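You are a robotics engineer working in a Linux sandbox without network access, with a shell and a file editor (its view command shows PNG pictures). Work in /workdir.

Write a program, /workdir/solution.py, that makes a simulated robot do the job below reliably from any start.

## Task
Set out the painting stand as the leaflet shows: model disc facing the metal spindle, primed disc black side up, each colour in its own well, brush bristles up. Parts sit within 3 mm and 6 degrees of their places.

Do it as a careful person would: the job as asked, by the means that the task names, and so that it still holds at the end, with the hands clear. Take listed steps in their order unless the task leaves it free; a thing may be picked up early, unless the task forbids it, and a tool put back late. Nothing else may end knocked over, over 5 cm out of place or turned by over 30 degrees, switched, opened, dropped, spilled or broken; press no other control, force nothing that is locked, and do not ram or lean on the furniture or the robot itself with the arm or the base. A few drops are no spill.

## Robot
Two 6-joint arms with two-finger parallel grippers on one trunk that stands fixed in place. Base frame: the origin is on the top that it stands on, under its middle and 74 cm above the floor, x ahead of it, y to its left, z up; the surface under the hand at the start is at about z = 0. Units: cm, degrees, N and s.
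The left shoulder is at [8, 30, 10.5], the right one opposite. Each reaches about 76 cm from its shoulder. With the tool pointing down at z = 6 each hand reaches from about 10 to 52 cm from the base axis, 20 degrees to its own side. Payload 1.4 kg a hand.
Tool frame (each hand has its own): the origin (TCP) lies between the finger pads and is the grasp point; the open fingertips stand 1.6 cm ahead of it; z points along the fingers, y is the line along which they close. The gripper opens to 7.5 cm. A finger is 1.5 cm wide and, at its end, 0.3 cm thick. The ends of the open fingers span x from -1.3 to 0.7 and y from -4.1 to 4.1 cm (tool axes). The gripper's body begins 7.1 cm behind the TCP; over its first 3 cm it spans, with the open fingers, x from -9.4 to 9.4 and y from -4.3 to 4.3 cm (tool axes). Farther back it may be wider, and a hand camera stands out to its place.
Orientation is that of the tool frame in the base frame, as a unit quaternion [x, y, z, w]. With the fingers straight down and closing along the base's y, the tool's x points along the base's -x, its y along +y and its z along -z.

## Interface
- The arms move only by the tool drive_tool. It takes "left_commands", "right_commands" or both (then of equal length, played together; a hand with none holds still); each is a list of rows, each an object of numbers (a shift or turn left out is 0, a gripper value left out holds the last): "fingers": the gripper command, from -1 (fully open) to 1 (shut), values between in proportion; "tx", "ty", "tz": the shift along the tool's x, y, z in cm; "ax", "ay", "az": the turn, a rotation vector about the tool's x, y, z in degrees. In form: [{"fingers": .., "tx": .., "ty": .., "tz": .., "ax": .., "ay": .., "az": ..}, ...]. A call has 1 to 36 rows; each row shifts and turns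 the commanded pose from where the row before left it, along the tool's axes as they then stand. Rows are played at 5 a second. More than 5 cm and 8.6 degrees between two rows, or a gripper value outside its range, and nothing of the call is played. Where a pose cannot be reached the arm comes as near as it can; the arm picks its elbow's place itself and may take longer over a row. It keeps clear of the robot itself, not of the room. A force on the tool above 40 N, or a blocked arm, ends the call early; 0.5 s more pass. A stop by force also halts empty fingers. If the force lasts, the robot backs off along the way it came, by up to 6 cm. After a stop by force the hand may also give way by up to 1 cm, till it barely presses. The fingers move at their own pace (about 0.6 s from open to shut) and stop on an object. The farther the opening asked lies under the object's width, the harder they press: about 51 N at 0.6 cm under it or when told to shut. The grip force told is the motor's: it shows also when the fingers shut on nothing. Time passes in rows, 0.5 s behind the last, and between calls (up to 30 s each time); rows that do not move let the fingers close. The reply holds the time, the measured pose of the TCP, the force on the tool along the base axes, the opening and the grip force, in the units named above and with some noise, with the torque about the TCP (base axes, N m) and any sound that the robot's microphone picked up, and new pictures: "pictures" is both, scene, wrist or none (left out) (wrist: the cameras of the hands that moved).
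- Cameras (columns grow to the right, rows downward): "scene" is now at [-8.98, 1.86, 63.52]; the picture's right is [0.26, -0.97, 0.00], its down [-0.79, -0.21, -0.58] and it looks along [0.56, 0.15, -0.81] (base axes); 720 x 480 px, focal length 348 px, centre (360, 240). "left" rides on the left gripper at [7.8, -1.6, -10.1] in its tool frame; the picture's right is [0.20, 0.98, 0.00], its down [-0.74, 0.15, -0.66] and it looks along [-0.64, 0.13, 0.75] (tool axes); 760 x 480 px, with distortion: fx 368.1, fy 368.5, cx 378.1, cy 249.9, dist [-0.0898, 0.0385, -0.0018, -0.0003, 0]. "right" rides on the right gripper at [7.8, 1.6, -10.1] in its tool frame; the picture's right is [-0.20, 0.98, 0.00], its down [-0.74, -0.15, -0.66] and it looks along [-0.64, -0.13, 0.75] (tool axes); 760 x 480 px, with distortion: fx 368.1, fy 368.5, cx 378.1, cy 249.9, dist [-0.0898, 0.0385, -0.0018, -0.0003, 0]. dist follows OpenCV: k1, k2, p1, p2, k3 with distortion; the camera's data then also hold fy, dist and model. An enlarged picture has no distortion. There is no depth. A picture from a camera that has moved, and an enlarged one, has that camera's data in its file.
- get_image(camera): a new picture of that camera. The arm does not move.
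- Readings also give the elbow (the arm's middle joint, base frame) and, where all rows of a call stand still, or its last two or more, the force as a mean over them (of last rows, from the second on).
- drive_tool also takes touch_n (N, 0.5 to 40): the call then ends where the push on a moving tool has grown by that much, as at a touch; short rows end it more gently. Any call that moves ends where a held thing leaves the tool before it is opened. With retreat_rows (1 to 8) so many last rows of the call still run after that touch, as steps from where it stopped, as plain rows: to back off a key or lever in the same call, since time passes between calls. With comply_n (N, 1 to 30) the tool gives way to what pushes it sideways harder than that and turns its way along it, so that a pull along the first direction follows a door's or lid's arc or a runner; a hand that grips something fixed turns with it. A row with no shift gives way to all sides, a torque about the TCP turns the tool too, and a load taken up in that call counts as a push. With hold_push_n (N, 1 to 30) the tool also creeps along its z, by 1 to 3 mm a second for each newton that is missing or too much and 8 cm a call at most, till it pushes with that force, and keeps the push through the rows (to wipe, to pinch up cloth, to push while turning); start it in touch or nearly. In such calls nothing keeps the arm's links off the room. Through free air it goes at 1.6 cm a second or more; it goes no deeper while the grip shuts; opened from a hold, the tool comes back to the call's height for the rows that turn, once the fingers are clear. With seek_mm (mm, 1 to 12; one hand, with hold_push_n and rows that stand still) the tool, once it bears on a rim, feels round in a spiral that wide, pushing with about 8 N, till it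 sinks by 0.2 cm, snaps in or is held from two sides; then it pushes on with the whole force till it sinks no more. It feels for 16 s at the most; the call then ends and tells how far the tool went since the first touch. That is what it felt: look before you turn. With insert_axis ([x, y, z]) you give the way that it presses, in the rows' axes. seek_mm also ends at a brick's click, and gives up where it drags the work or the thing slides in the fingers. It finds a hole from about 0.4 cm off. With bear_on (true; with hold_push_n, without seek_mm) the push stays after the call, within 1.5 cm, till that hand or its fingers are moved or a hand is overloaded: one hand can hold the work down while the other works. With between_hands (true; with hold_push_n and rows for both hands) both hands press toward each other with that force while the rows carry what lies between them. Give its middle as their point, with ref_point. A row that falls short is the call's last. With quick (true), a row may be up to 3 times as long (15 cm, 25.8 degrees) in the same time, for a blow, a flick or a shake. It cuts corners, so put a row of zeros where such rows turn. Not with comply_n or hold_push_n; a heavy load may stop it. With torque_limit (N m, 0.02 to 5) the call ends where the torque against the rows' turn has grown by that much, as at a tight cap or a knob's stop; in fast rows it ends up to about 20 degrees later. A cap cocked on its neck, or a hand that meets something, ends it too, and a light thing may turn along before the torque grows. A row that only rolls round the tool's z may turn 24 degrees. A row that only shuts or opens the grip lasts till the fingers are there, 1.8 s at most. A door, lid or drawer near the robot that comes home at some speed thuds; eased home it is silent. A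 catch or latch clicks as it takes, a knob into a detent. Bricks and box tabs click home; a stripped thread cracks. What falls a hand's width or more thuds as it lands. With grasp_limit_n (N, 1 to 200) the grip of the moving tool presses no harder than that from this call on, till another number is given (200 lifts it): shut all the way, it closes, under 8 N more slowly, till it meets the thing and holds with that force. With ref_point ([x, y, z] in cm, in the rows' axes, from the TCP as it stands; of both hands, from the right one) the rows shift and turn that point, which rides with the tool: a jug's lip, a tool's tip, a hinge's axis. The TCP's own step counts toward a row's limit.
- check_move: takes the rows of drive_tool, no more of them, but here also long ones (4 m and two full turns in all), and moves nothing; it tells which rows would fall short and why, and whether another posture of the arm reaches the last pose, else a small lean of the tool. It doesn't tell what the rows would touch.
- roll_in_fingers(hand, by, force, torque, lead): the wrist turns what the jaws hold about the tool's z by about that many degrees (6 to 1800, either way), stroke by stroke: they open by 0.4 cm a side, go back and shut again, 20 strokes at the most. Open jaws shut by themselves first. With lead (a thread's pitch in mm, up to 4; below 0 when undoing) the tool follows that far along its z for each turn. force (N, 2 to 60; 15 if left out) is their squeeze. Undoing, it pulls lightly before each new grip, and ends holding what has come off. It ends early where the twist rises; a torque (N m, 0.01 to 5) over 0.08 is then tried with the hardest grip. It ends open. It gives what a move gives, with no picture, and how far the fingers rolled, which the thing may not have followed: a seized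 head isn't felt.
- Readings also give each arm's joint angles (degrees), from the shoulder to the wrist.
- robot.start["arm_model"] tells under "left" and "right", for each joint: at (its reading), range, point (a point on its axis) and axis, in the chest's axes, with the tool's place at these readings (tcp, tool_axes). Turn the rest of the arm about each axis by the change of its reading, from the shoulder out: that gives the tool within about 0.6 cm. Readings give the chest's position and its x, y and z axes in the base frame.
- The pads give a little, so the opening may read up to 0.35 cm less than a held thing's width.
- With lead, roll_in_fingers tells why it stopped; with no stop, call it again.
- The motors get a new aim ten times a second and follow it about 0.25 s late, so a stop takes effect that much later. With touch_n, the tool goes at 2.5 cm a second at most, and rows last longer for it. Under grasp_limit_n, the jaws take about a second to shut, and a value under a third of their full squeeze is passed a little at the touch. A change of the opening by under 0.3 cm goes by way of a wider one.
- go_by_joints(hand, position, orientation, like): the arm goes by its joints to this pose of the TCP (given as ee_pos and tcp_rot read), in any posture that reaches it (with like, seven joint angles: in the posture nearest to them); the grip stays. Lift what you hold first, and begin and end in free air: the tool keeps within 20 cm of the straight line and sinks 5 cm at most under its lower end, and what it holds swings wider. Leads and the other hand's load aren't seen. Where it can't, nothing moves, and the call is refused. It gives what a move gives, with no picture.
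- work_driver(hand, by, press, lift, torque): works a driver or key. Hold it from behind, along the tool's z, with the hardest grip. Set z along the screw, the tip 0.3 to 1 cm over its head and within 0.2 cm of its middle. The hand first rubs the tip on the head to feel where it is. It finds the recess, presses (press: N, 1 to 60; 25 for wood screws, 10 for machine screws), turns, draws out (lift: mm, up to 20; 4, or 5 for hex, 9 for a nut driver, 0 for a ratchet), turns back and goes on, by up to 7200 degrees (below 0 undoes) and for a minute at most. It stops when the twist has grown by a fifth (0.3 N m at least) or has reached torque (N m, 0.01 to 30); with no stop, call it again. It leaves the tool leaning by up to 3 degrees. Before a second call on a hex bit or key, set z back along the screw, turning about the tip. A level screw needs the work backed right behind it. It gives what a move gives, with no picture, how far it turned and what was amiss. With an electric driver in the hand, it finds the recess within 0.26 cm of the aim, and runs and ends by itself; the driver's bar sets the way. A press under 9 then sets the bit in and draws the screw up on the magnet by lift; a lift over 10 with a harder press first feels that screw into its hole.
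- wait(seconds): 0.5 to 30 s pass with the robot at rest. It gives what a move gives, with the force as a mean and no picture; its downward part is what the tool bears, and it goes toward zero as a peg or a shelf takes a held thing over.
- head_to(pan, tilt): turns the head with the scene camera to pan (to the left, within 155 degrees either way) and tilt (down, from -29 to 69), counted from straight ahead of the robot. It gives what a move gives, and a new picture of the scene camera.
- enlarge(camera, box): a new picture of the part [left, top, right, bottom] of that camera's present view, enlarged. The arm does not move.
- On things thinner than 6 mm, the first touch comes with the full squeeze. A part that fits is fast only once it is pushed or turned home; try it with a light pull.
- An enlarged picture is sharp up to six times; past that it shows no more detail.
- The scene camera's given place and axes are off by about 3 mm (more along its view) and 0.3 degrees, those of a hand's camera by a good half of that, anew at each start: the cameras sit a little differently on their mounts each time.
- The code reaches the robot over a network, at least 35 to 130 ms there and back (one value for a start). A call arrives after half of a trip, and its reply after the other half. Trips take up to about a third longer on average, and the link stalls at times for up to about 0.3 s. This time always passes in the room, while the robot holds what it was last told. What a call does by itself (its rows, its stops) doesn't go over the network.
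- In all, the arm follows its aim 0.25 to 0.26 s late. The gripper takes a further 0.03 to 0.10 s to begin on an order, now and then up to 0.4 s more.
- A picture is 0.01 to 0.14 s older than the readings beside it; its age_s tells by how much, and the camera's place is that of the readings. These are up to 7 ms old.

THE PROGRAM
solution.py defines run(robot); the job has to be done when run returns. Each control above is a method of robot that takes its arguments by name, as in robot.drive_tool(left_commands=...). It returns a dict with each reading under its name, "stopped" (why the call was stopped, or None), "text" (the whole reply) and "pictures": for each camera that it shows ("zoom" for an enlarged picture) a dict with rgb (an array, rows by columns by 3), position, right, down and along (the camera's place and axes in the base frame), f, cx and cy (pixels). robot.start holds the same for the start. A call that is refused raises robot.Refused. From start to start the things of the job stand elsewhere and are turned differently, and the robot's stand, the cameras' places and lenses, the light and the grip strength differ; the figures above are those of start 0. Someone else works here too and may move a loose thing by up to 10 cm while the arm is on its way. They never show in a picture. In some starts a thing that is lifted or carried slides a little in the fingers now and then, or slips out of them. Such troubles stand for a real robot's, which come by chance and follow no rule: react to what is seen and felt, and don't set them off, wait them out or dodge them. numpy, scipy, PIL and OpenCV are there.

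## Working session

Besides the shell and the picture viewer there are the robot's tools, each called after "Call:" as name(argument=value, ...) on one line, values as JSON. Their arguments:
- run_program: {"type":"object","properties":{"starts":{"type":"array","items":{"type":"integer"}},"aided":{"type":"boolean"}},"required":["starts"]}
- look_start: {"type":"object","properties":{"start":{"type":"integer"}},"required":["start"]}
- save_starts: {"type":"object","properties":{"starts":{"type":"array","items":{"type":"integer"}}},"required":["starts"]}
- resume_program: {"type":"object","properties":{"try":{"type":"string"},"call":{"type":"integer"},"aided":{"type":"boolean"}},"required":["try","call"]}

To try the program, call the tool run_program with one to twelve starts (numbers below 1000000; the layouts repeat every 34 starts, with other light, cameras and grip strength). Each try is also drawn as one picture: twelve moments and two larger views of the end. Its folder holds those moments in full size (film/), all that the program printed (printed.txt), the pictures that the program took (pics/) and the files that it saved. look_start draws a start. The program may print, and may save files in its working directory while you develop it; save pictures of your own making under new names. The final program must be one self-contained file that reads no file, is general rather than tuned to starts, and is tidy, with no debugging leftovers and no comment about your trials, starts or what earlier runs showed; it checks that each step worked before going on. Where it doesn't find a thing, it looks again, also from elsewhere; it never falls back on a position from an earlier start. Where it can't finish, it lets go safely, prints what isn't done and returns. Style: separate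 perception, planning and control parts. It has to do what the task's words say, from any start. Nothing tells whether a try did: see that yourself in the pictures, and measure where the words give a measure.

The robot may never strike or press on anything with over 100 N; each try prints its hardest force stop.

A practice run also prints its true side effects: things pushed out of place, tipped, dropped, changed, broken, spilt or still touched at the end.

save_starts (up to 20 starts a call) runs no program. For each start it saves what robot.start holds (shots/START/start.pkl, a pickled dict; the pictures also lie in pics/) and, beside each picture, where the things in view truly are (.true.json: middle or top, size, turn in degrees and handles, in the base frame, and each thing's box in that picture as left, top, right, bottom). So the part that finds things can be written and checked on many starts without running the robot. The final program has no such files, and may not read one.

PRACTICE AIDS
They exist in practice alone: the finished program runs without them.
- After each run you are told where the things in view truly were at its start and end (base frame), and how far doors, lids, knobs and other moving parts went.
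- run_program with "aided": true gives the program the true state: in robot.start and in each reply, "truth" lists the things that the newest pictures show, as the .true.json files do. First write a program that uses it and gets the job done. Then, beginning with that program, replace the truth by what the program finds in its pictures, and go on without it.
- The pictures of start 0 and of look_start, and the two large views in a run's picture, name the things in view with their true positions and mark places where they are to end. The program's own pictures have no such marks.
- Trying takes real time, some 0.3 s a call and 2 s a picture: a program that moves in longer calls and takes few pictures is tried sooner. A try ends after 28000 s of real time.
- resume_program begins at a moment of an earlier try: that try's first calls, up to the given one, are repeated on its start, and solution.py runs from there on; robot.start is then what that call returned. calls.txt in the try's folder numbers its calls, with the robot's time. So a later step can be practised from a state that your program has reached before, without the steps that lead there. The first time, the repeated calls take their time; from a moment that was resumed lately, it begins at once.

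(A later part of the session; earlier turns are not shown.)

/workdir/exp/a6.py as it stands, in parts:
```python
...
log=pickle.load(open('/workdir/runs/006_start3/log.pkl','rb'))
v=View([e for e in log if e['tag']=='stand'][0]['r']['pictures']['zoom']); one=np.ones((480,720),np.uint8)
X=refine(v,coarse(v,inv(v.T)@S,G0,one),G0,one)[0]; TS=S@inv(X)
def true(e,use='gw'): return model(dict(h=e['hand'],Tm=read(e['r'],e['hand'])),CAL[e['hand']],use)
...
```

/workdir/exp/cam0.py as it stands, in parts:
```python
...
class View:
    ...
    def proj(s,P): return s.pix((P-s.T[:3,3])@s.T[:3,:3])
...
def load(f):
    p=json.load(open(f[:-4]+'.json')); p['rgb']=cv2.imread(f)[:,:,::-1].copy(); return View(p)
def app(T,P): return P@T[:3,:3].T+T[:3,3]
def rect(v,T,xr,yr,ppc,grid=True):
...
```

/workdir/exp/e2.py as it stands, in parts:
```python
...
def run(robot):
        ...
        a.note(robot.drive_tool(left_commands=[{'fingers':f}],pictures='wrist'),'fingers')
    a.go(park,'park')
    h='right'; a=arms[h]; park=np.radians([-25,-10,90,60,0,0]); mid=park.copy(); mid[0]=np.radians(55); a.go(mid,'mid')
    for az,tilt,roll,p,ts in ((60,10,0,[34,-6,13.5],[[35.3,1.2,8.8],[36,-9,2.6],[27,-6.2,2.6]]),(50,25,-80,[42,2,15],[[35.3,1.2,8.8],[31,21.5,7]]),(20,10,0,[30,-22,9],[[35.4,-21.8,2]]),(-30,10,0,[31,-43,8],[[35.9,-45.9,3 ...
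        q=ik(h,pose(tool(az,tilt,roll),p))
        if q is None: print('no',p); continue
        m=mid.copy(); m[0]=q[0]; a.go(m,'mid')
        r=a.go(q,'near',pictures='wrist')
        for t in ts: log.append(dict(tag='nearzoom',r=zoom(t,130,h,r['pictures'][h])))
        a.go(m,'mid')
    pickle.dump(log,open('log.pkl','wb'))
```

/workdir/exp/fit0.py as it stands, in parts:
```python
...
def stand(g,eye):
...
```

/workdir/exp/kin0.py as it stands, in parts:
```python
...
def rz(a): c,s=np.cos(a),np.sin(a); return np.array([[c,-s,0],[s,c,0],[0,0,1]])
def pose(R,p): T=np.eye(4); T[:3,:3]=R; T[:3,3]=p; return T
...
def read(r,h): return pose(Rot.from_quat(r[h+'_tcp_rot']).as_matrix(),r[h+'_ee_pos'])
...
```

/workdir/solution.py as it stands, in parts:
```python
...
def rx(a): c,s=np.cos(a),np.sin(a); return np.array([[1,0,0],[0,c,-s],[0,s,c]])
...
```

View /workdir/v/a.png

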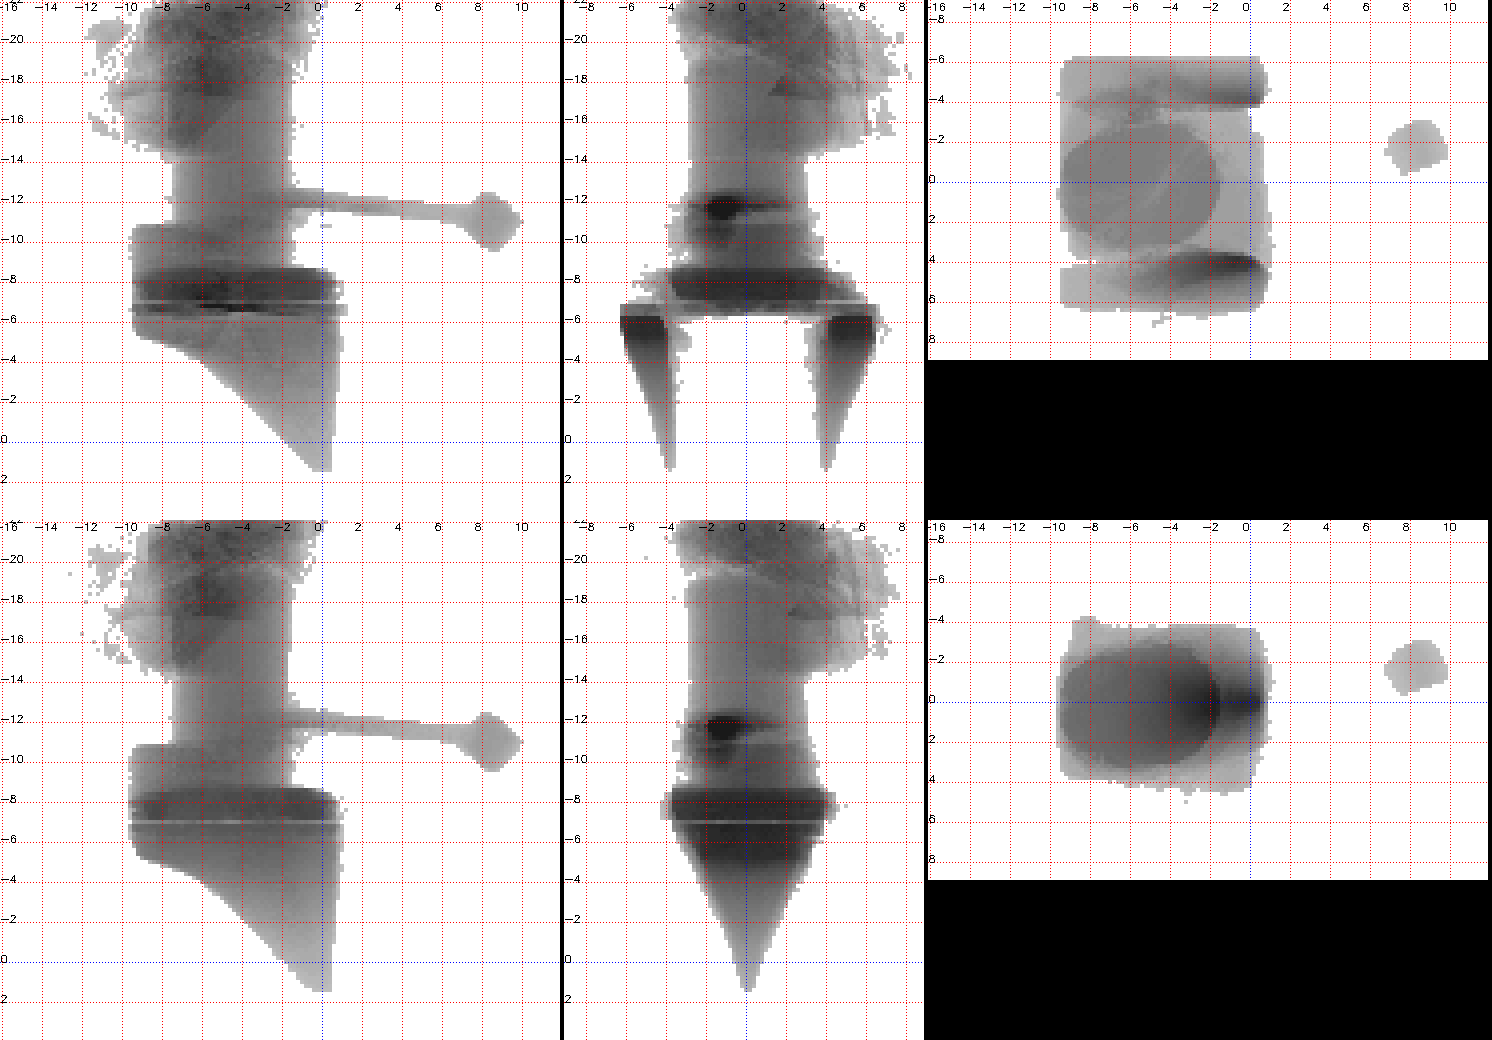

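```bash
cd /workdir
cat > exp/a7.py <<'E'
from a6 import *
vs=[]
for e in log:
    if e['tag']=='near': last=e
    if e['tag']=='nearzoom':
        v=View(e['r']['pictures']['zoom']); v.T=true(last,'mgw')@inv(read(last['r'],'right'))@v.T; vs.append(v)
def facing(v,c,ax):
    ax=np.array(ax,float); ax/=np.linalg.norm(ax); d=v.T[:3,3]-c; n=d-ax*(d@ax); print('elev',np.degrees(np.arctan2(d@ax,np.linalg.norm(n))).round(1),np.linalg.norm(n).round(1)); n/=np.linalg.norm(n); return pose(np.c_[np.cross(ax,n),ax,n],c)
A=rect(vs[5],facing(vs[5],[35.4,-21.8,2.0],[0.07,1,0.01]),(-3,3),(-3,3),75)
B=rect(vs[0],facing(vs[0],app(S,np.array([-7.8,-2.8,8])),[0,0,1]),(-3,3),(-3,3),75)
C=[rect(vs[i],facing(vs[i],[40.5,-32.8,0],[0,0,1]),(-1.5,1.5),(1,19),50) for i in(7,8,9)]
v=load('/workdir/runs/004_start3/pics/014_scene.png'); v.T=v.T@inv(View([e for e in log if e['tag']=='stand'][0]['r']['pictures']['zoom']).T)@TS
D=rect(v,pose(rz(-np.pi/2),[0,0,0]),(-45,45),(-15,75),10,False)
for k in range(-40,80,10):
    if k<45: D[::4,(k+45)*10]=(0,0,255); cv2.putText(D,str(-k),((k+45)*10,890),0,.5,(0,0,255))
    if k>-15: D[(75-k)*10,::4]=(0,0,255); cv2.putText(D,str(k),(0,(75-k)*10),0,.5,(0,0,255))
cv2.imwrite('/workdir/v/a.png',np.hstack([np.vstack([A,B])]+C+[D]))
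E
python3 exp/a7.py
```

```text
elev -8.1 21.4
elev 39.6 16.9
elev 36.8 18.3
elev 36.8 18.3
elev 36.8 18.3
```

View /workdir/v/a.png

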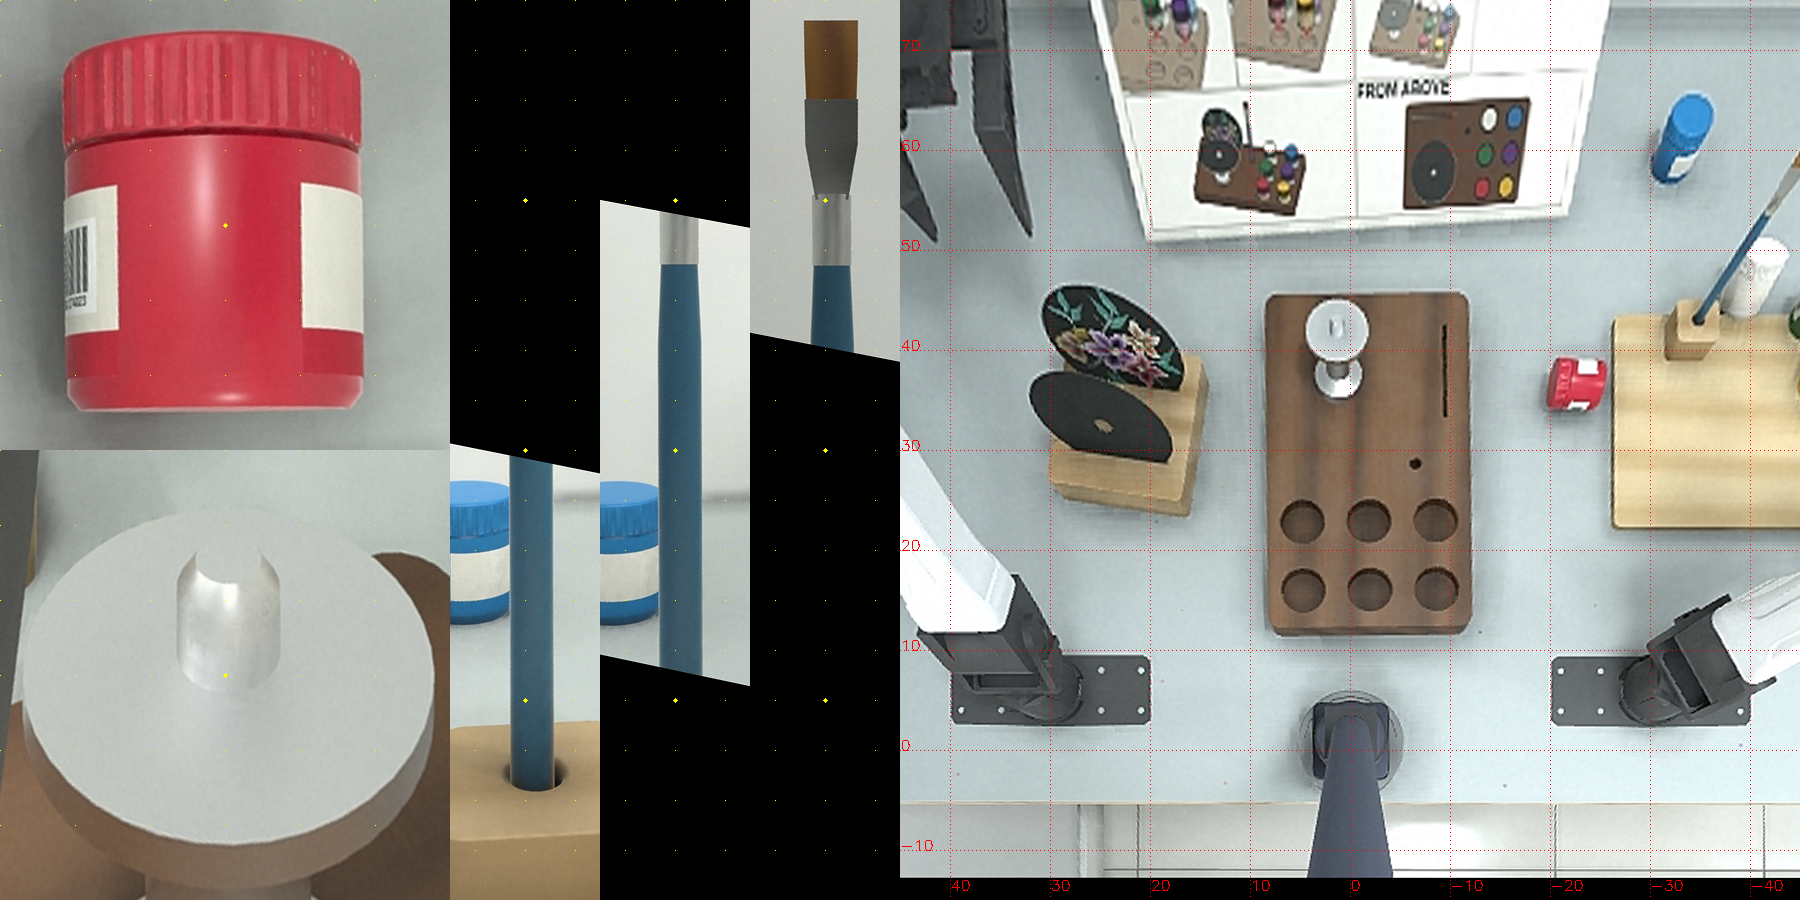

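```bash
cd /workdir
cat > exp/a8.py <<'E'
from cam0 import *
from collections import defaultdict
D=defaultdict(list); leaf=[]
for s in range(33):
    st=pickle.load(open(f'/workdir/shots/{s}/start.pkl','rb')); v=View(st['pictures']['scene'])
    tr={t['name']:t for t in json.load(open(f'/workdir/shots/{s}/pics/000_scene.true.json'))['things']}
    def col(P):
        u=v.proj(np.atleast_2d(P)).round().astype(int); u=u[(u>=0).all(1)&(u<[720,480]).all(1)]; return np.median(v.rgb[u[:,1],u[:,0]],0)
    g=np.array([[x,y,0] for x in range(6,20) for y in range(-18,19)],float); tab=col(g); D['tab'].append(np.r_[tab/tab.mean(),tab.mean()])
    def add(n,P):
        c=(col(P)/tab*0.7).astype(np.float32); D[n].append(cv2.cvtColor(c[None,None],cv2.COLOR_RGB2HSV)[0,0])
    for n,t in tr.items():
        T=pose(rz(np.radians(t['yaw'])),t['centre'])
        if 'paint jar' in n and 'board' not in n and t['tilt']==0: add(n,np.array(t['centre'])+[0,0,2.3])
        if n=='painting stand': add(n,app(T,np.array([[x,y,-2.3] for x in range(-3,3) for y in range(-8,8)])))
        if n=='paint jar board': add(n,app(T,np.array([[x,y,-.9] for x in range(-8,8) for y in range(-8,8)])))
        if n=='brush box': add('other table',np.array([[x,t['centre'][1]+9,0] for x in range(20,40)]))
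        if n=='blue flat brush': add(n,app(T,np.array([[0,0,z] for z in range(-4,3)])))
        if n=='painting stand leaflet':
            a=np.radians(62); L=T@pose(rx(a),[0,-9.55,-13.2]); 
            if s in(3,14,20,23): D['_'].append(rect(v,L,(-24,24),(-2,32),10,True))
            leaf.append(rect(v,L,(2,20),(0,10),6,False))
big=D.pop('_')
for n,a in D.items(): print(n.ljust(18),*[np.percentile(a,p,axis=0) for p in(0,10,50,90,100)])
leaf+= [leaf[0]*0]*(32-len(leaf))
a=np.vstack([np.hstack(leaf[i:i+8]) for i in range(0,32,8)]); b=np.hstack(big[:2])
cv2.imwrite('/workdir/v/a.png',np.vstack([np.pad(a,((0,0),(0,b.shape[1]-a.shape[1]),(0,0))),b]))
E
python3 exp/a8.py
```

```text
tab                [  0.94   1.     0.91 139.67] [  0.95   1.     0.95 168.27] [  0.99   1.02   0.99 184.33] [  1.04   1.03   1.03 199.73] [  1.08   1.03   1.05 212.  ]
painting stand     [22.3   0.33  0.39] [22.61  0.41  0.41] [23.37  0.43  0.43] [24.11  0.44  0.48] [26.05  0.46  0.54]
white paint jar    [9.99 0.01 0.35] [12.34  0.02  0.82] [37.75  0.04  0.94] [350.47   0.05   0.98] [358.76   0.11   1.05]
blue paint jar     [14.8   0.03  0.29] [205.55   0.26   0.55] [206.53   0.71   0.73] [207.85   0.74   0.83] [342.42   0.74   1.  ]
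green paint jar    [137.44   0.46   0.36] [141.14   0.49   0.42] [142.6    0.53   0.48] [144.64   0.59   0.52] [148.19   0.62   0.7 ]
red paint jar      [351.14   0.05   0.57] [353.05   0.66   0.66] [353.89   0.7    0.77] [355.49   0.72   0.82] [358.35   0.73   1.02]
blue flat brush    [26.07  0.    0.23] [160.74   0.03   0.37] [204.38   0.2    0.43] [216.56   0.44   0.69] [266.16   0.51   0.77]
paint jar board    [30.58  0.06  0.7 ] [32.41  0.3   0.73] [33.92  0.32  0.78] [35.99  0.34  0.83] [339.09   0.35   0.91]
violet paint jar   [5.18 0.03 0.5 ] [268.24   0.39   0.53] [270.1    0.54   0.56] [270.95   0.55   0.69] [300.     0.57   1.11]
yellow paint jar   [16.37  0.01  0.31] [43.68  0.61  0.71] [44.93  0.8   0.89] [47.75  0.84  0.98] [312.84   0.86   1.05]
other table        [1.94 0.01 0.32] [13.    0.02  0.37] [35.81  0.05  0.84] [286.32   0.17   0.95] [358.13   0.2    0.96]
```

View /workdir/v/a.png

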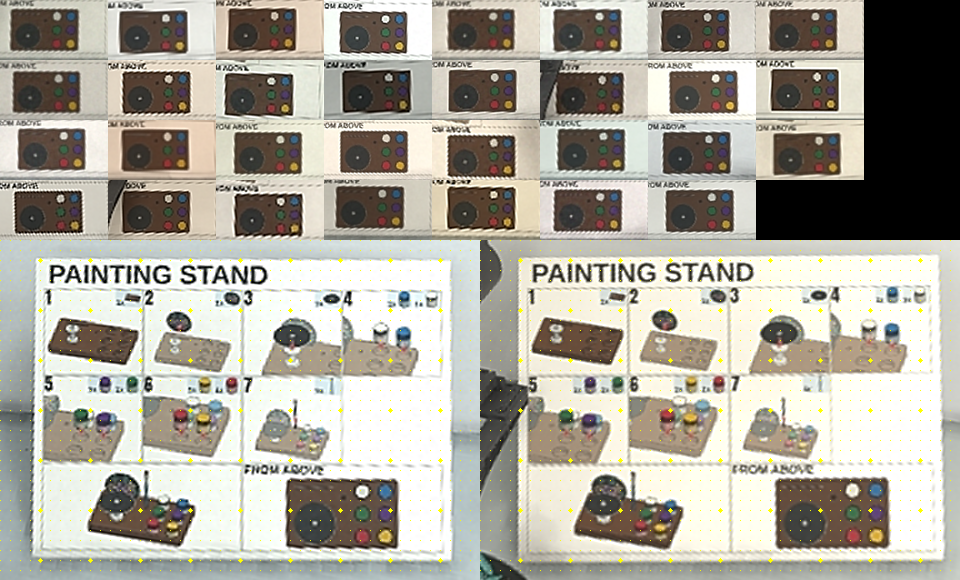

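```bash
cd /workdir
cat > src/a_geometry.py <<'E'
"""Sets out the painting stand as its leaflet shows.

Parts of this file: geometry, the robot's model, the things' models, perception, planning,
control and the job itself. Lengths are in cm and angles in radians. A pose is a 4 x 4 matrix,
and most functions also take stacks of them. A twist is a small shift and turn in a pose's own
axes; every covariance is that of such a twist.
"""
from collections import namedtuple

import cv2
import numpy as np
from scipy.linalg import block_diag
from scipy.spatial.transform import Rotation

# ======================================================================================
# Geometry
# ======================================================================================

DEG = np.pi / 180
X, Y, Z = 0, 1, 2
UP = np.array([0.0, 0.0, 1.0])
SAME = np.eye(4)


def shift(x=0.0, y=0.0, z=0.0):
    offset = np.stack(np.broadcast_arrays(x, y, z), -1)
    pose = np.tile(SAME, offset.shape[:-1] + (1, 1))
    pose[..., :3, 3] = offset
    return pose


def turn(axis, angle):
    i, j = (axis + 1) % 3, (axis + 2) % 3
    pose = np.tile(SAME, np.shape(angle) + (1, 1))
    pose[..., i, i] = pose[..., j, j] = np.cos(angle)
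    pose[..., j, i] = np.sin(angle)
    pose[..., i, j] = -pose[..., j, i]
    return pose


def twist(vector):
    pose = shift(vector[..., 0], vector[..., 1], vector[..., 2])
    turns = Rotation.from_rotvec(vector[..., 3:].reshape(-1, 3)).as_matrix()
    pose[..., :3, :3] = turns.reshape(vector.shape[:-1] + (3, 3))
    return pose


def inv(pose):
    result = pose.copy()
    result[..., :3, :3] = np.swapaxes(pose[..., :3, :3], -1, -2)
    result[..., :3, 3:] = -result[..., :3, :3] @ pose[..., :3, 3:]
    return result


def between(start, end):
    """The twist that takes one pose to the other."""
    step = inv(start) @ end
    turns = Rotation.from_matrix(step[..., :3, :3].reshape(-1, 3, 3)).as_rotvec()
    return np.concatenate([step[..., :3, 3], turns.reshape(step.shape[:-2] + (3,))], -1)


def apart(start, end):
    """Distance and angle between two poses."""
    step = between(start, end)
    return norm(step[..., :3]), norm(step[..., 3:])


def carry(pose, points):
    return points @ np.swapaxes(pose[..., :3, :3], -1, -2) + pose[..., None, :3, 3]


def norm(vectors):
    return np.sqrt(np.einsum('...i,...i', vectors, vectors))


def unit(vectors):
    return vectors / np.maximum(norm(vectors), 1e-9)[..., None]


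def along(origin, axis):
    """A pose whose z is the axis and whose y is level."""
    z = unit(np.asarray(axis, float))
    y = unit(np.cross(UP, z) + [0, 1e-7, 0])
    pose = shift(*origin)
    pose[:3, :3] = np.c_[np.cross(y, z), y, z]
    return pose


def spread(cm, degrees):
    """A covariance from standard deviations: one for all three axes, or one for each."""
    return np.diag(np.r_[np.ones(3) * cm, np.ones(3) * degrees * DEG] ** 2)


def spread_at(cov, offset):
    """The covariance of a pose that rides at an offset on a pose with the given covariance."""
    back = inv(offset)
    adjoint = block_diag(back[:3, :3], back[:3, :3])
    adjoint[:3, 3:] = np.cross(back[:3, 3], back[:3, :3].T).T
    return adjoint @ cov @ adjoint.T


class Solid:
    """A box, or a cylinder about z, given by its middle's pose and its half sizes."""

    def __init__(self, pose, half, is_round=False):
        self.pose, self.half, self.is_round = pose, np.array(half, float), is_round

    def at(self, pose):
        return Solid(pose @ self.pose, self.half, self.is_round)

    def local(self, points):
        return (points - self.pose[:3, 3]) @ self.pose[:3, :3]

    def distance(self, points):
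        p = np.abs(self.local(points))
        if self.is_round:
            gaps = [np.hypot(p[..., 0], p[..., 1]) - self.half[0], p[..., 2] - self.half[2]]
        else:
            gaps = [p[..., i] - self.half[i] for i in range(3)]
        outside = np.sqrt(sum(np.maximum(gap, 0) ** 2 for gap in gaps))
        return outside + np.minimum(np.maximum.reduce(gaps), 0)

    def hides(self, eye, points, margin):
        start, half = self.local(eye), self.half + margin
        way = self.local(points) - start + 1e-9
        middle, reach = -start / way, np.abs(half / way)
        if self.is_round:
            square = (way[:, :2] ** 2).sum(1)
            nearest = -(way[:, :2] @ start[:2]) / square
            room = nearest ** 2 - (start[:2] @ start[:2] - half[0] ** 2) / square
            middle[:, :2] = nearest[:, None]
            reach[:, :2] = np.sqrt(np.maximum(room, 0))[:, None]
        return np.maximum((middle - reach).max(1), 0) < np.minimum((middle + reach).min(1), 1)


class Balls:
    """A body made of spheres."""

    def __init__(self, centres, radii):
        self.centres = np.asarray(centres, float)
        self.radii = np.ones(self.centres.shape[-2]) * radii

    @staticmethod
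    def row(start, end, radius, count):
        return Balls(np.linspace(start, end, count), radius)

    @staticmethod
    def join(bodies):
        return Balls(np.concatenate([body.centres for body in bodies], -2),
                     np.concatenate([body.radii for body in bodies]))

    def at(self, pose):
        return Balls(carry(pose, self.centres), self.radii)

    def distance(self, points):
        squares = ((points ** 2).sum(-1)[..., None] + (self.centres ** 2).sum(-1)[..., None, :]
                   - 2 * points @ np.swapaxes(self.centres, -1, -2))
        return (np.sqrt(np.maximum(squares, 0)) - self.radii).min(-1)

    def gap(self, body):
        return (body.distance(self.centres) - self.radii).min(-1)

    def hides(self, eye, points, margin):
        centres, length = self.centres - eye, norm(points - eye)[:, None]
        ahead = unit(points - eye) @ centres.T
        nearest = np.clip(ahead, 3.0, length)
        squares = (centres ** 2).sum(1) - 2 * nearest * ahead + nearest ** 2
        return (squares < (self.radii + margin) ** 2).any(1)


def block(x, y, bottom, top, half_x, half_y=None):
    """An upright box, or without half_y an upright cylinder."""
    half = (half_x, half_y or half_x, (top - bottom) / 2)
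    return Solid(shift(x, y, (top + bottom) / 2), half, half_y is None)
E
cat > src/b_robot.py <<'E'
# ======================================================================================
# The robot's model
# ======================================================================================

SIDES = {'left': 1, 'right': -1}
UPPER_ARM, FOREARM, FOREARM_BEND, WRIST = 26.4, 25.224, 13.76 * DEG, 7.41
SHOULDER_AHEAD = 2.0
WRIST_TO_TOOL = shift(4.4, 0, 16.62)
FULL_OPENING = 7.5
JOINT_LOW = np.array([-142, -70, 20, -85, -84, -115]) * DEG
JOINT_HIGH = np.array([142, 112, 168, 86, 84, 115]) * DEG

# Cuts through a finger: tool z, its ends along tool x, and its thickness.
FINGER_CUTS = [(1.38, -0.6, 0.5, 0.42), (0.75, -1.2, 0.5, 0.58), (0.0, -2.0, 0.5, 0.78),
               (-0.8, -2.8, 0.55, 1.0), (-1.7, -3.7, 0.6, 1.3), (-2.8, -4.9, 0.7, 1.8),
               (-4.2, -6.4, 0.8, 2.3), (-6.0, -9.6, 1.0, 2.8)]
HAND_BODY = Balls.join(
    [Balls.row((-8.6, y, -7.9), (0.0, y, -7.9), 1.25, 5) for y in (-3.1, 0, 3.1)]
    + [Balls.row((-4.4, 0, -10.8), (-4.4, 0, -17.2), 3.3, 4), Balls([(-8, 0, -9.8)], 2.2)])
WRIST_BODY = Balls([(0, 0, 0), (-3.5, 0, 3), (-5, 0, WRIST), (-7.6, 0, WRIST)], [4.2, 3.4, 4, 4])
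FOREARM_BODY = Balls.join([Balls.row((-4.5, 0, 5), (-0.8, 0, 22), 3.7, 6), Balls([(0, 0, 0)], 5.8)])
UPPER_BODY = Balls.row((0, 0, 0), (0, 0, 22), [5.3, 4.4, 3.9, 3.9, 4.2, 4.8], 6)
ROBOT_FIXED = ([block(0, 0, 0, 9, 5.4), Solid(along((-8.5, 0, 35), (-0.29, 0, 1)), (3, 3, 32), True)]
               + [block(6, y, 0, 1.0, 3.6, 10.1) for y in (30, -30)]
               + [block(6, y, 0, 9, 4.3) for y in (30, -30)])


def arm_base(hand):
    return shift(6, 30 * SIDES[hand], 10.5)


def links(hand, joints):
    """Poses of the upper arm, the forearm, the wrist and the tool."""
    q = np.moveaxis(joints, -1, 0)
    upper = arm_base(hand) @ turn(Z, q[0]) @ shift(SHOULDER_AHEAD) @ turn(Y, q[1])
    fore = upper @ shift(z=UPPER_ARM) @ turn(Y, q[2] - FOREARM_BEND)
    wrist = fore @ shift(z=FOREARM) @ turn(Y, q[3] + FOREARM_BEND)
    return upper, fore, wrist, wrist @ shift(z=WRIST) @ turn(X, q[4]) @ turn(Z, q[5]) @ WRIST_TO_TOOL


def tool_pose(hand, joints):
    return links(hand, joints)[3]


def joints_for(hand, tool):
    """Inverse kinematics. Beyond the arm's reach the elbow comes out straight, so past its limit."""
    wrist = inv(arm_base(hand)) @ tool @ inv(WRIST_TO_TOOL)
    x, y, z = np.moveaxis(wrist[..., :3, 3], -1, 0)
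    swing = np.arctan2(y, x)
    axes = turn(Z, -swing) @ wrist
    pitch = np.arctan2(axes[..., 0, 2], axes[..., 2, 2]) % (2 * np.pi)
    ahead, high = np.hypot(x, y) - SHOULDER_AHEAD - WRIST * np.sin(pitch), z - WRIST * np.cos(pitch)
    cosine = (ahead ** 2 + high ** 2 - UPPER_ARM ** 2 - FOREARM ** 2) / (2 * UPPER_ARM * FOREARM)
    bend = np.arccos(np.clip(cosine, -1, 1))
    shoulder = np.arctan2(ahead, high) - np.arctan2(FOREARM * np.sin(bend), UPPER_ARM + FOREARM * np.cos(bend))
    elbow = bend + FOREARM_BEND
    return np.stack([swing, shoulder, elbow, pitch - shoulder - elbow,
                     -np.arcsin(np.clip(axes[..., 1, 2], -1, 1)),
                     np.arctan2(axes[..., 1, 0], axes[..., 1, 1])], -1)


def joint_room(joints):
    """How far each joint is from the nearer end of its range."""
    return np.minimum(joints - JOINT_LOW, JOINT_HIGH - joints)


def hand_body(hand, opening):
    """Fingers, gripper and camera in the tool's axes."""
    camera = (8.4, -1.7 * SIDES[hand], -11.0)
    bodies = [HAND_BODY, Balls([camera], 1.85), Balls.row((0, 0, -12), (6, camera[1], -11.4), 0.8, 4)]
    for z, low, high, thick in FINGER_CUTS:
        r = thick / 2
        for y in (opening / 2 + r, -opening / 2 - r):
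            bodies.append(Balls.row((low + r, y, z), (high - r, y, z), r, 3 if z > 0 else 4))
    return Balls.join(bodies)


def arm_body(frames):
    return Balls.join([body.at(frame) for body, frame in zip((UPPER_BODY, FOREARM_BODY, WRIST_BODY), frames)])


class Calibration:
    """Where an arm truly is for its readings, learnt from where its camera finds itself.

    The unknowns are the joints' offsets, their sag under the arm's weight, the pose of the
    arm's base and the seat of the camera."""

    PRIOR = np.r_[np.full(6, 2 * DEG), np.array([0.01, 0.4, 0.4, 0.3, 0.3, 0.1]) * DEG,
                  np.full(3, 0.7), np.full(3, 0.6 * DEG), np.full(3, 0.15), np.full(3, 0.2 * DEG)]
    PLAY = spread(0.07, 0.13)

    def __init__(self, hand, mount):
        self.hand, self.given_mount = hand, mount
        self.values, self.cov = np.zeros(len(self.PRIOR)), np.diag(self.PRIOR ** 2)
        self.sightings = []

    def bend(self, joints, values):
        upper, fore, wrist, tool = links(self.hand, joints)
        fall = np.cross(tool[..., :3, 2], -UP)
        loads = [np.zeros(joints.shape[:-1]), -(upper[..., 2, 0] + fore[..., 2, 0]) / 2, -fore[..., 2, 0],
                 (fall * wrist[..., :3, 1]).sum(-1), (fall * wrist[..., :3, 0]).sum(-1), -tool[..., 2, 1]]
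        return values[..., :6] + values[..., 6:12] * np.stack(loads, -1)

    def base_error(self, values):
        return arm_base(self.hand) @ twist(values[..., 12:18]) @ inv(arm_base(self.hand))

    def links(self, joints, values=None):
        values = self.values if values is None else values
        base = self.base_error(values)
        return [base @ frame for frame in links(self.hand, joints + self.bend(joints, values))]

    def joints_for(self, tool):
        joints = joints_for(self.hand, inv(self.base_error(self.values)) @ tool)
        return joints - self.bend(joints, self.values)

    @property
    def mount(self):
        return self.given_mount @ twist(self.values[18:])

    def camera_slopes(self, joints):
        """The camera's poses for a stack of postures, and their slopes along the unknowns."""
        trials = self.values + np.vstack([0 * self.PRIOR, 1e-5 * np.eye(len(self.PRIOR))])
        poses = self.links(joints[:, None], trials)[3] @ self.given_mount @ twist(trials[:, 18:])
        return poses[:, 0], np.swapaxes(between(poses[:, :1], poses[:, 1:]), 1, 2) / 1e-5

    def camera(self, joints):
        """The camera's pose and its covariance."""
        (pose,), (slopes,) = self.camera_slopes(joints[None])
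        return pose, slopes @ self.cov @ slopes.T + spread_at(self.PLAY, self.given_mount)

    def learn(self, joints, camera, cov):
        self.sightings.append((joints, camera, np.linalg.inv(cov + spread_at(self.PLAY, self.given_mount))))
        joints, cameras, weights = (np.array(column) for column in zip(*self.sightings))
        for step in range(4):
            poses, slopes = self.camera_slopes(joints)
            errors = between(poses, cameras)
            misfit = np.einsum('ni,nij,nj->n', errors, weights, errors) * (step > 0)
            pull = np.swapaxes(slopes, 1, 2) @ weights / (1 + misfit / 20)[:, None, None]
            self.cov = np.linalg.inv((pull @ slopes).sum(0) + np.diag(self.PRIOR ** -2))
            self.values = self.values + self.cov @ (np.einsum('nij,nj->i', pull, errors) - self.values / self.PRIOR ** 2)
E
cat > src/c_things.py <<'E'
# ======================================================================================
# The things' models
# ======================================================================================
# An edge source is a function of the eye's place that gives points on visible edges, and the
# edges' directions there.


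def lathe(profile, step, centre=(0, 0), creases=(), bare=()):
    """Outline of a body of revolution. The profile lists (radius, z) with the body on its left;
    rings named in creases show wherever they face the eye, and those in bare never do."""
    profile, centre = np.array(profile, float), np.r_[centre, 0]
    slopes = unit(np.diff(profile, axis=0))
    normals = np.c_[slopes[:, 1], -slopes[:, 0]]

    def edges(eye):
        eye = eye - centre
        far, bearing = max(np.hypot(eye[0], eye[1]), 1e-6), np.arctan2(eye[1], eye[0])
        found = [np.zeros((0, 6))]
        for i, (radius, z) in enumerate(profile[:-1]):
            if i > 0 and i not in bare:
                points, ways = ring(radius, z, step)
                sight = np.c_[points[:, :2] @ eye[:2] / radius - radius, eye[2] - points[:, 2]]
                before, after = sight @ normals[i - 1] > 0, sight @ normals[i] > 0
                found.append(np.c_[points, ways][before | after if i in creases else before != after])
            count = int(norm(profile[i + 1] - profile[i]) / step)
            cosine = (radius - normals[i, 1] * (eye[2] - z) / (normals[i, 0] + 1e-9)) / far
            if count and normals[i, 0] > 0 and abs(cosine) < 1:
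                line = np.linspace(profile[i], profile[i + 1], 2 * count + 1)[1::2]
                for angle in (bearing - np.arccos(cosine), bearing + np.arccos(cosine)):
                    plane = np.array([[np.cos(angle), np.sin(angle), 0], UP])
                    found.append(np.c_[line @ plane, np.tile(slopes[i] @ plane, (count, 1))])
        found = np.concatenate(found)
        return found[:, :3] + centre, found[:, 3:]
    return edges


def ring(radius, z, step):
    angles = np.linspace(0, 2 * np.pi, max(12, int(2 * np.pi * radius / step)), endpoint=False)
    c, s = np.cos(angles), np.sin(angles)
    return np.c_[radius * c, radius * s, np.full(len(c), z)], np.c_[-s, c, 0 * c]


def line(start, end, step, facing=None):
    start, end = np.array(start, float), np.array(end, float)
    points = np.linspace(start, end, 2 * max(2, int(norm(end - start) / step)) + 1)[1::2]
    ways = np.tile(unit(end - start), (len(points), 1))

    def edges(eye):
        count = len(points) if facing is None or unit(eye - start) @ facing > 0.1 else 0
        return points[:count], ways[:count]
    return edges


def slab(x, y, bottom, top, half_x, half_y, corner, step):
    """The straight edges of a block with rounded corners."""
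    sources = []
    for out, half_out, half_on in (((1, 0, 0), half_x, half_y), ((0, 1, 0), half_y, half_x)):
        for out in (np.array(out), -np.array(out)):
            on = np.cross(UP, out) * (half_on - corner)
            for z, facing in ((top, None), (bottom, out)):
                middle = np.array([x, y, z]) + out * half_out
                sources.append(line(middle - on, middle + on, step, facing))
    return sources


def well(x, y, radius, rim, floor):
    """A round pit: its rim and what shows of its floor's edge."""
    points, ways = ring(radius, 0, 0.42)

    def edges(eye):
        sight = eye - (points + (x, y, floor))
        shows = norm((points + sight * (rim - floor) / sight[:, 2:])[:, :2]) < radius - 0.3
        return (np.vstack([points + (x, y, rim), points[shows] + (x, y, floor)]), np.vstack([ways, ways[shows]]))
    return edges


class Shape:
    """A kind of thing: its edges, the solids that fill it, and spheres for when it is carried."""

    def __init__(self, sources, solids, balls=None, own_cover=()):
        self.sources, self.solids, self.balls, self.own_cover = sources, solids, balls, own_cover

    def edges(self, eye):
        points, ways = (np.concatenate(column) for column in zip(*(source(eye) for source in self.sources)))
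        shows = np.ones(len(points), bool)
        for solid in self.own_cover:
            shows &= ~solid.hides(eye, points, 0.15) | (solid.distance(points) < 0.2)
        return points[shows], ways[shows]


# The stand: origin under its middle, x toward the wells, y toward the slot.
STAND_TOP, WELL_FLOOR, PLATE_TOP, PIN_TOP = 2.6, 1.2, 8.32, 9.7
SPINDLE, SLOT, BRUSH_HOLE = (-7.8, -2.8), (-8.4, 7.4), (0.4, 4.5)
WELLS = {'white': (5.8, 6.4), 'blue': (12.4, 6.4), 'green': (5.8, 0.0), 'violet': (12.4, 0.0),
         'red': (5.8, -6.4), 'yellow': (12.4, -6.4)}
SPINDLE_SOLIDS = [block(*SPINDLE, 2.6, 4.0, 2.25), block(*SPINDLE, 4.0, 7.6, 1.1),
                  block(*SPINDLE, 7.6, PLATE_TOP, 2.7), block(*SPINDLE, PLATE_TOP, PIN_TOP, 0.7)]
STAND = Shape(
    slab(0, 0, 0, STAND_TOP, 16, 9.8, 1.5, 0.6)
    + [well(x, y, 2.09, 2.49, WELL_FLOOR) for x, y in WELLS.values()] + [well(*BRUSH_HOLE, 0.48, 2.51, 0)]
    + [line((SLOT[0] - 4.2, y, 2.55), (SLOT[0] + 4.2, y, 2.55), 0.5) for y in (SLOT[1] - 0.16, SLOT[1] + 0.16)]
    + [line((x, SLOT[1] - 0.08, 2.55), (x, SLOT[1] + 0.08, 2.55), 1) for x in (SLOT[0] - 4.48, SLOT[0] + 4.48)]
    + [lathe([(0, 7.62), (2.7, 7.62), (2.7, PLATE_TOP), (0, PLATE_TOP)], 0.4, SPINDLE, creases=[2], bare=[1])],
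    [block(0, 0, 0, STAND_TOP, 16, 9.8)] + SPINDLE_SOLIDS, own_cover=SPINDLE_SOLIDS)

# The board with the brush's block, the discs' holder, and the leaflet (origin at its lower edge).
BOARD_TOP, BLOCK = 0.9, (-3.6, 7.8)
BOARD = Shape(slab(0, 0, 0, BOARD_TOP, 10.5, 10.5, 1, 0.8) + slab(*BLOCK, BOARD_TOP, 3.5, 2.2, 1.8, 0.6, 0.5),
              [block(0, 0, 0, BOARD_TOP, 10.5, 10.5), block(*BLOCK, BOARD_TOP, 3.5, 2.2, 1.8)])
HOLDER_SLOTS = (-3.5, 3.5)
HOLDER = Shape(slab(0, 0, 0, 3.2, 6.5, 7, 0.8, 0.5), [block(0, 0, 0, 3.2, 6.5, 7)])
SHEET = turn(X, 62 * DEG)
LEAFLET = Shape(
    [line(*carry(SHEET, np.array([(*a, 0), (*b, 0)])), 1.2)
     for x0, y0, x1, y1 in ((-21, 0.2, 21, 30), (5, 1.4, 16.3, 8.4), (-20, 9.8, 20, 18.6))
     for a, b in (((x0, y0), (x1, y0)), ((x0, y1), (x1, y1)), ((x0, y0), (x0, y1)), ((x1, y0), (x1, y1)))],
    [Solid(SHEET @ shift(0, 15, -0.3), (21, 15, 0.4)), block(0, 13, 0, 12, 19, 6.5), block(0, 9.6, 0, 1, 21, 9.6)])
WALL_BEHIND_LEAFLET = 19.3

# The parts: origin in the middle, z toward a jar's lid, a disc's painted face or the bristles.
JAR_RADIUS, JAR_HALF = 2.0, 2.3
JAR = Shape(
    [lathe([(0, -2.3), (1.76, -2.3), (1.96, -1.95), (1.97, 1.1), (1.99, 2.17), (1.89, 2.3), (0, 2.3)],
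           0.22, creases=[3, 5])],
    [block(0, 0, -JAR_HALF, JAR_HALF, JAR_RADIUS)],
    Balls(np.vstack([ring(1.3, z, 1)[0][::2] for z in (-1.6, 0, 1.6)]), 0.8))
DISC_RADIUS = 6.0
DISC_PROFILE = [(0, -0.06), (DISC_RADIUS, -0.06), (DISC_RADIUS, 0.06), (0, 0.06)]
DISC = Shape([lathe(DISC_PROFILE, 0.25)], [block(0, 0, -0.07, 0.07, DISC_RADIUS)],
             Balls(np.vstack([ring(5.7, 0, 1.3)[0], ring(3, 0, 2)[0]]), 0.3))
BRUSH_HALF = 8.75
BRUSH = Shape(
    [lathe([(0, -8.75), (0.3, -8.75), (0.42, -8.45), (0.425, 2.3), (0.37, 3.85), (0.38, 5.2)], 0.2, creases=[4])]
    + [line((x, 0, 6.3), (x, 0, 8.7), 0.3) for x in (-0.54, 0.54)] + [line((-0.4, 0, 8.75), (0.4, 0, 8.75), 0.2)],
    [block(0, 0, -BRUSH_HALF, BRUSH_HALF, 0.45)], Balls.row((0, 0, -8.3), (0, 0, 8.3), 0.5, 18))

# The parts in the leaflet's order, each with its shape and its place on the stand.
MODEL_DISC, PRIMED_DISC = 'model disc', 'primed disc'
PARTS = {MODEL_DISC: (DISC, shift(*SLOT, 6.7) @ turn(X, 90 * DEG)),
         PRIMED_DISC: (DISC, shift(*SPINDLE, PLATE_TOP + 0.06)),
         **{colour: (JAR, shift(x, y, WELL_FLOOR + JAR_HALF)) for colour, (x, y) in WELLS.items()},
         'brush': (BRUSH, shift(*BRUSH_HOLE, 0.4 + BRUSH_HALF))}
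SHAPES = {'stand': STAND, 'board': BOARD, 'holder': HOLDER, 'leaflet': LEAFLET,
          **{name: shape for name, (shape, _) in PARTS.items()}}


class World:
    """The poses of the things that have been found and are not in a hand."""

    def __init__(self):
        self.poses = {}

    def solids(self, without=()):
        return ROBOT_FIXED + [solid.at(pose) for name, pose in self.poses.items() if name not in without
                              for solid in SHAPES[name].solids]

    def goal(self, name):
        return self.poses['stand'] @ PARTS[name][1]

    def floors(self):
        """The flat-topped solids that a part can rest on."""
        return [SHAPES[name].solids[0].at(self.poses[name]) for name in ('stand', 'board', 'holder')
                if name in self.poses]
E
cat > build.py <<'E'
"""build.py [tail.py ...] -> solution.py (src parts + optional dev tails); also writes lib.py (parts only)."""
import glob,sys
src='\n\n'.join(open(f).read() for f in sorted(glob.glob('/workdir/src/*.py')))
open('/workdir/lib.py','w').write(src)
if sys.argv[1:]!=['lib']: open('/workdir/solution.py','w').write(src+''.join('\n\n'+open(f).read() for f in sys.argv[1:]))
E
python3 build.py lib && python3 -c "
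from lib import *
q=np.radians([[10,20,90,50,20,-40]]); T=tool_pose('left',q); print(joints_for('left',T)/DEG)
for n,s in SHAPES.items(): print(n,len(s.edges(np.array([10,-30,40.]))[0]),end='; ')
print(len(hand_body('left',5).radii))"
```

```text
[[ 10.  20.  90.  50.  20. -40.]]
stand 538; board 145; holder 114; leaflet 226; model disc 150; primed disc 150; white 161; blue 161; green 161; violet 161; red 161; yellow 161; brush 164; 85
```

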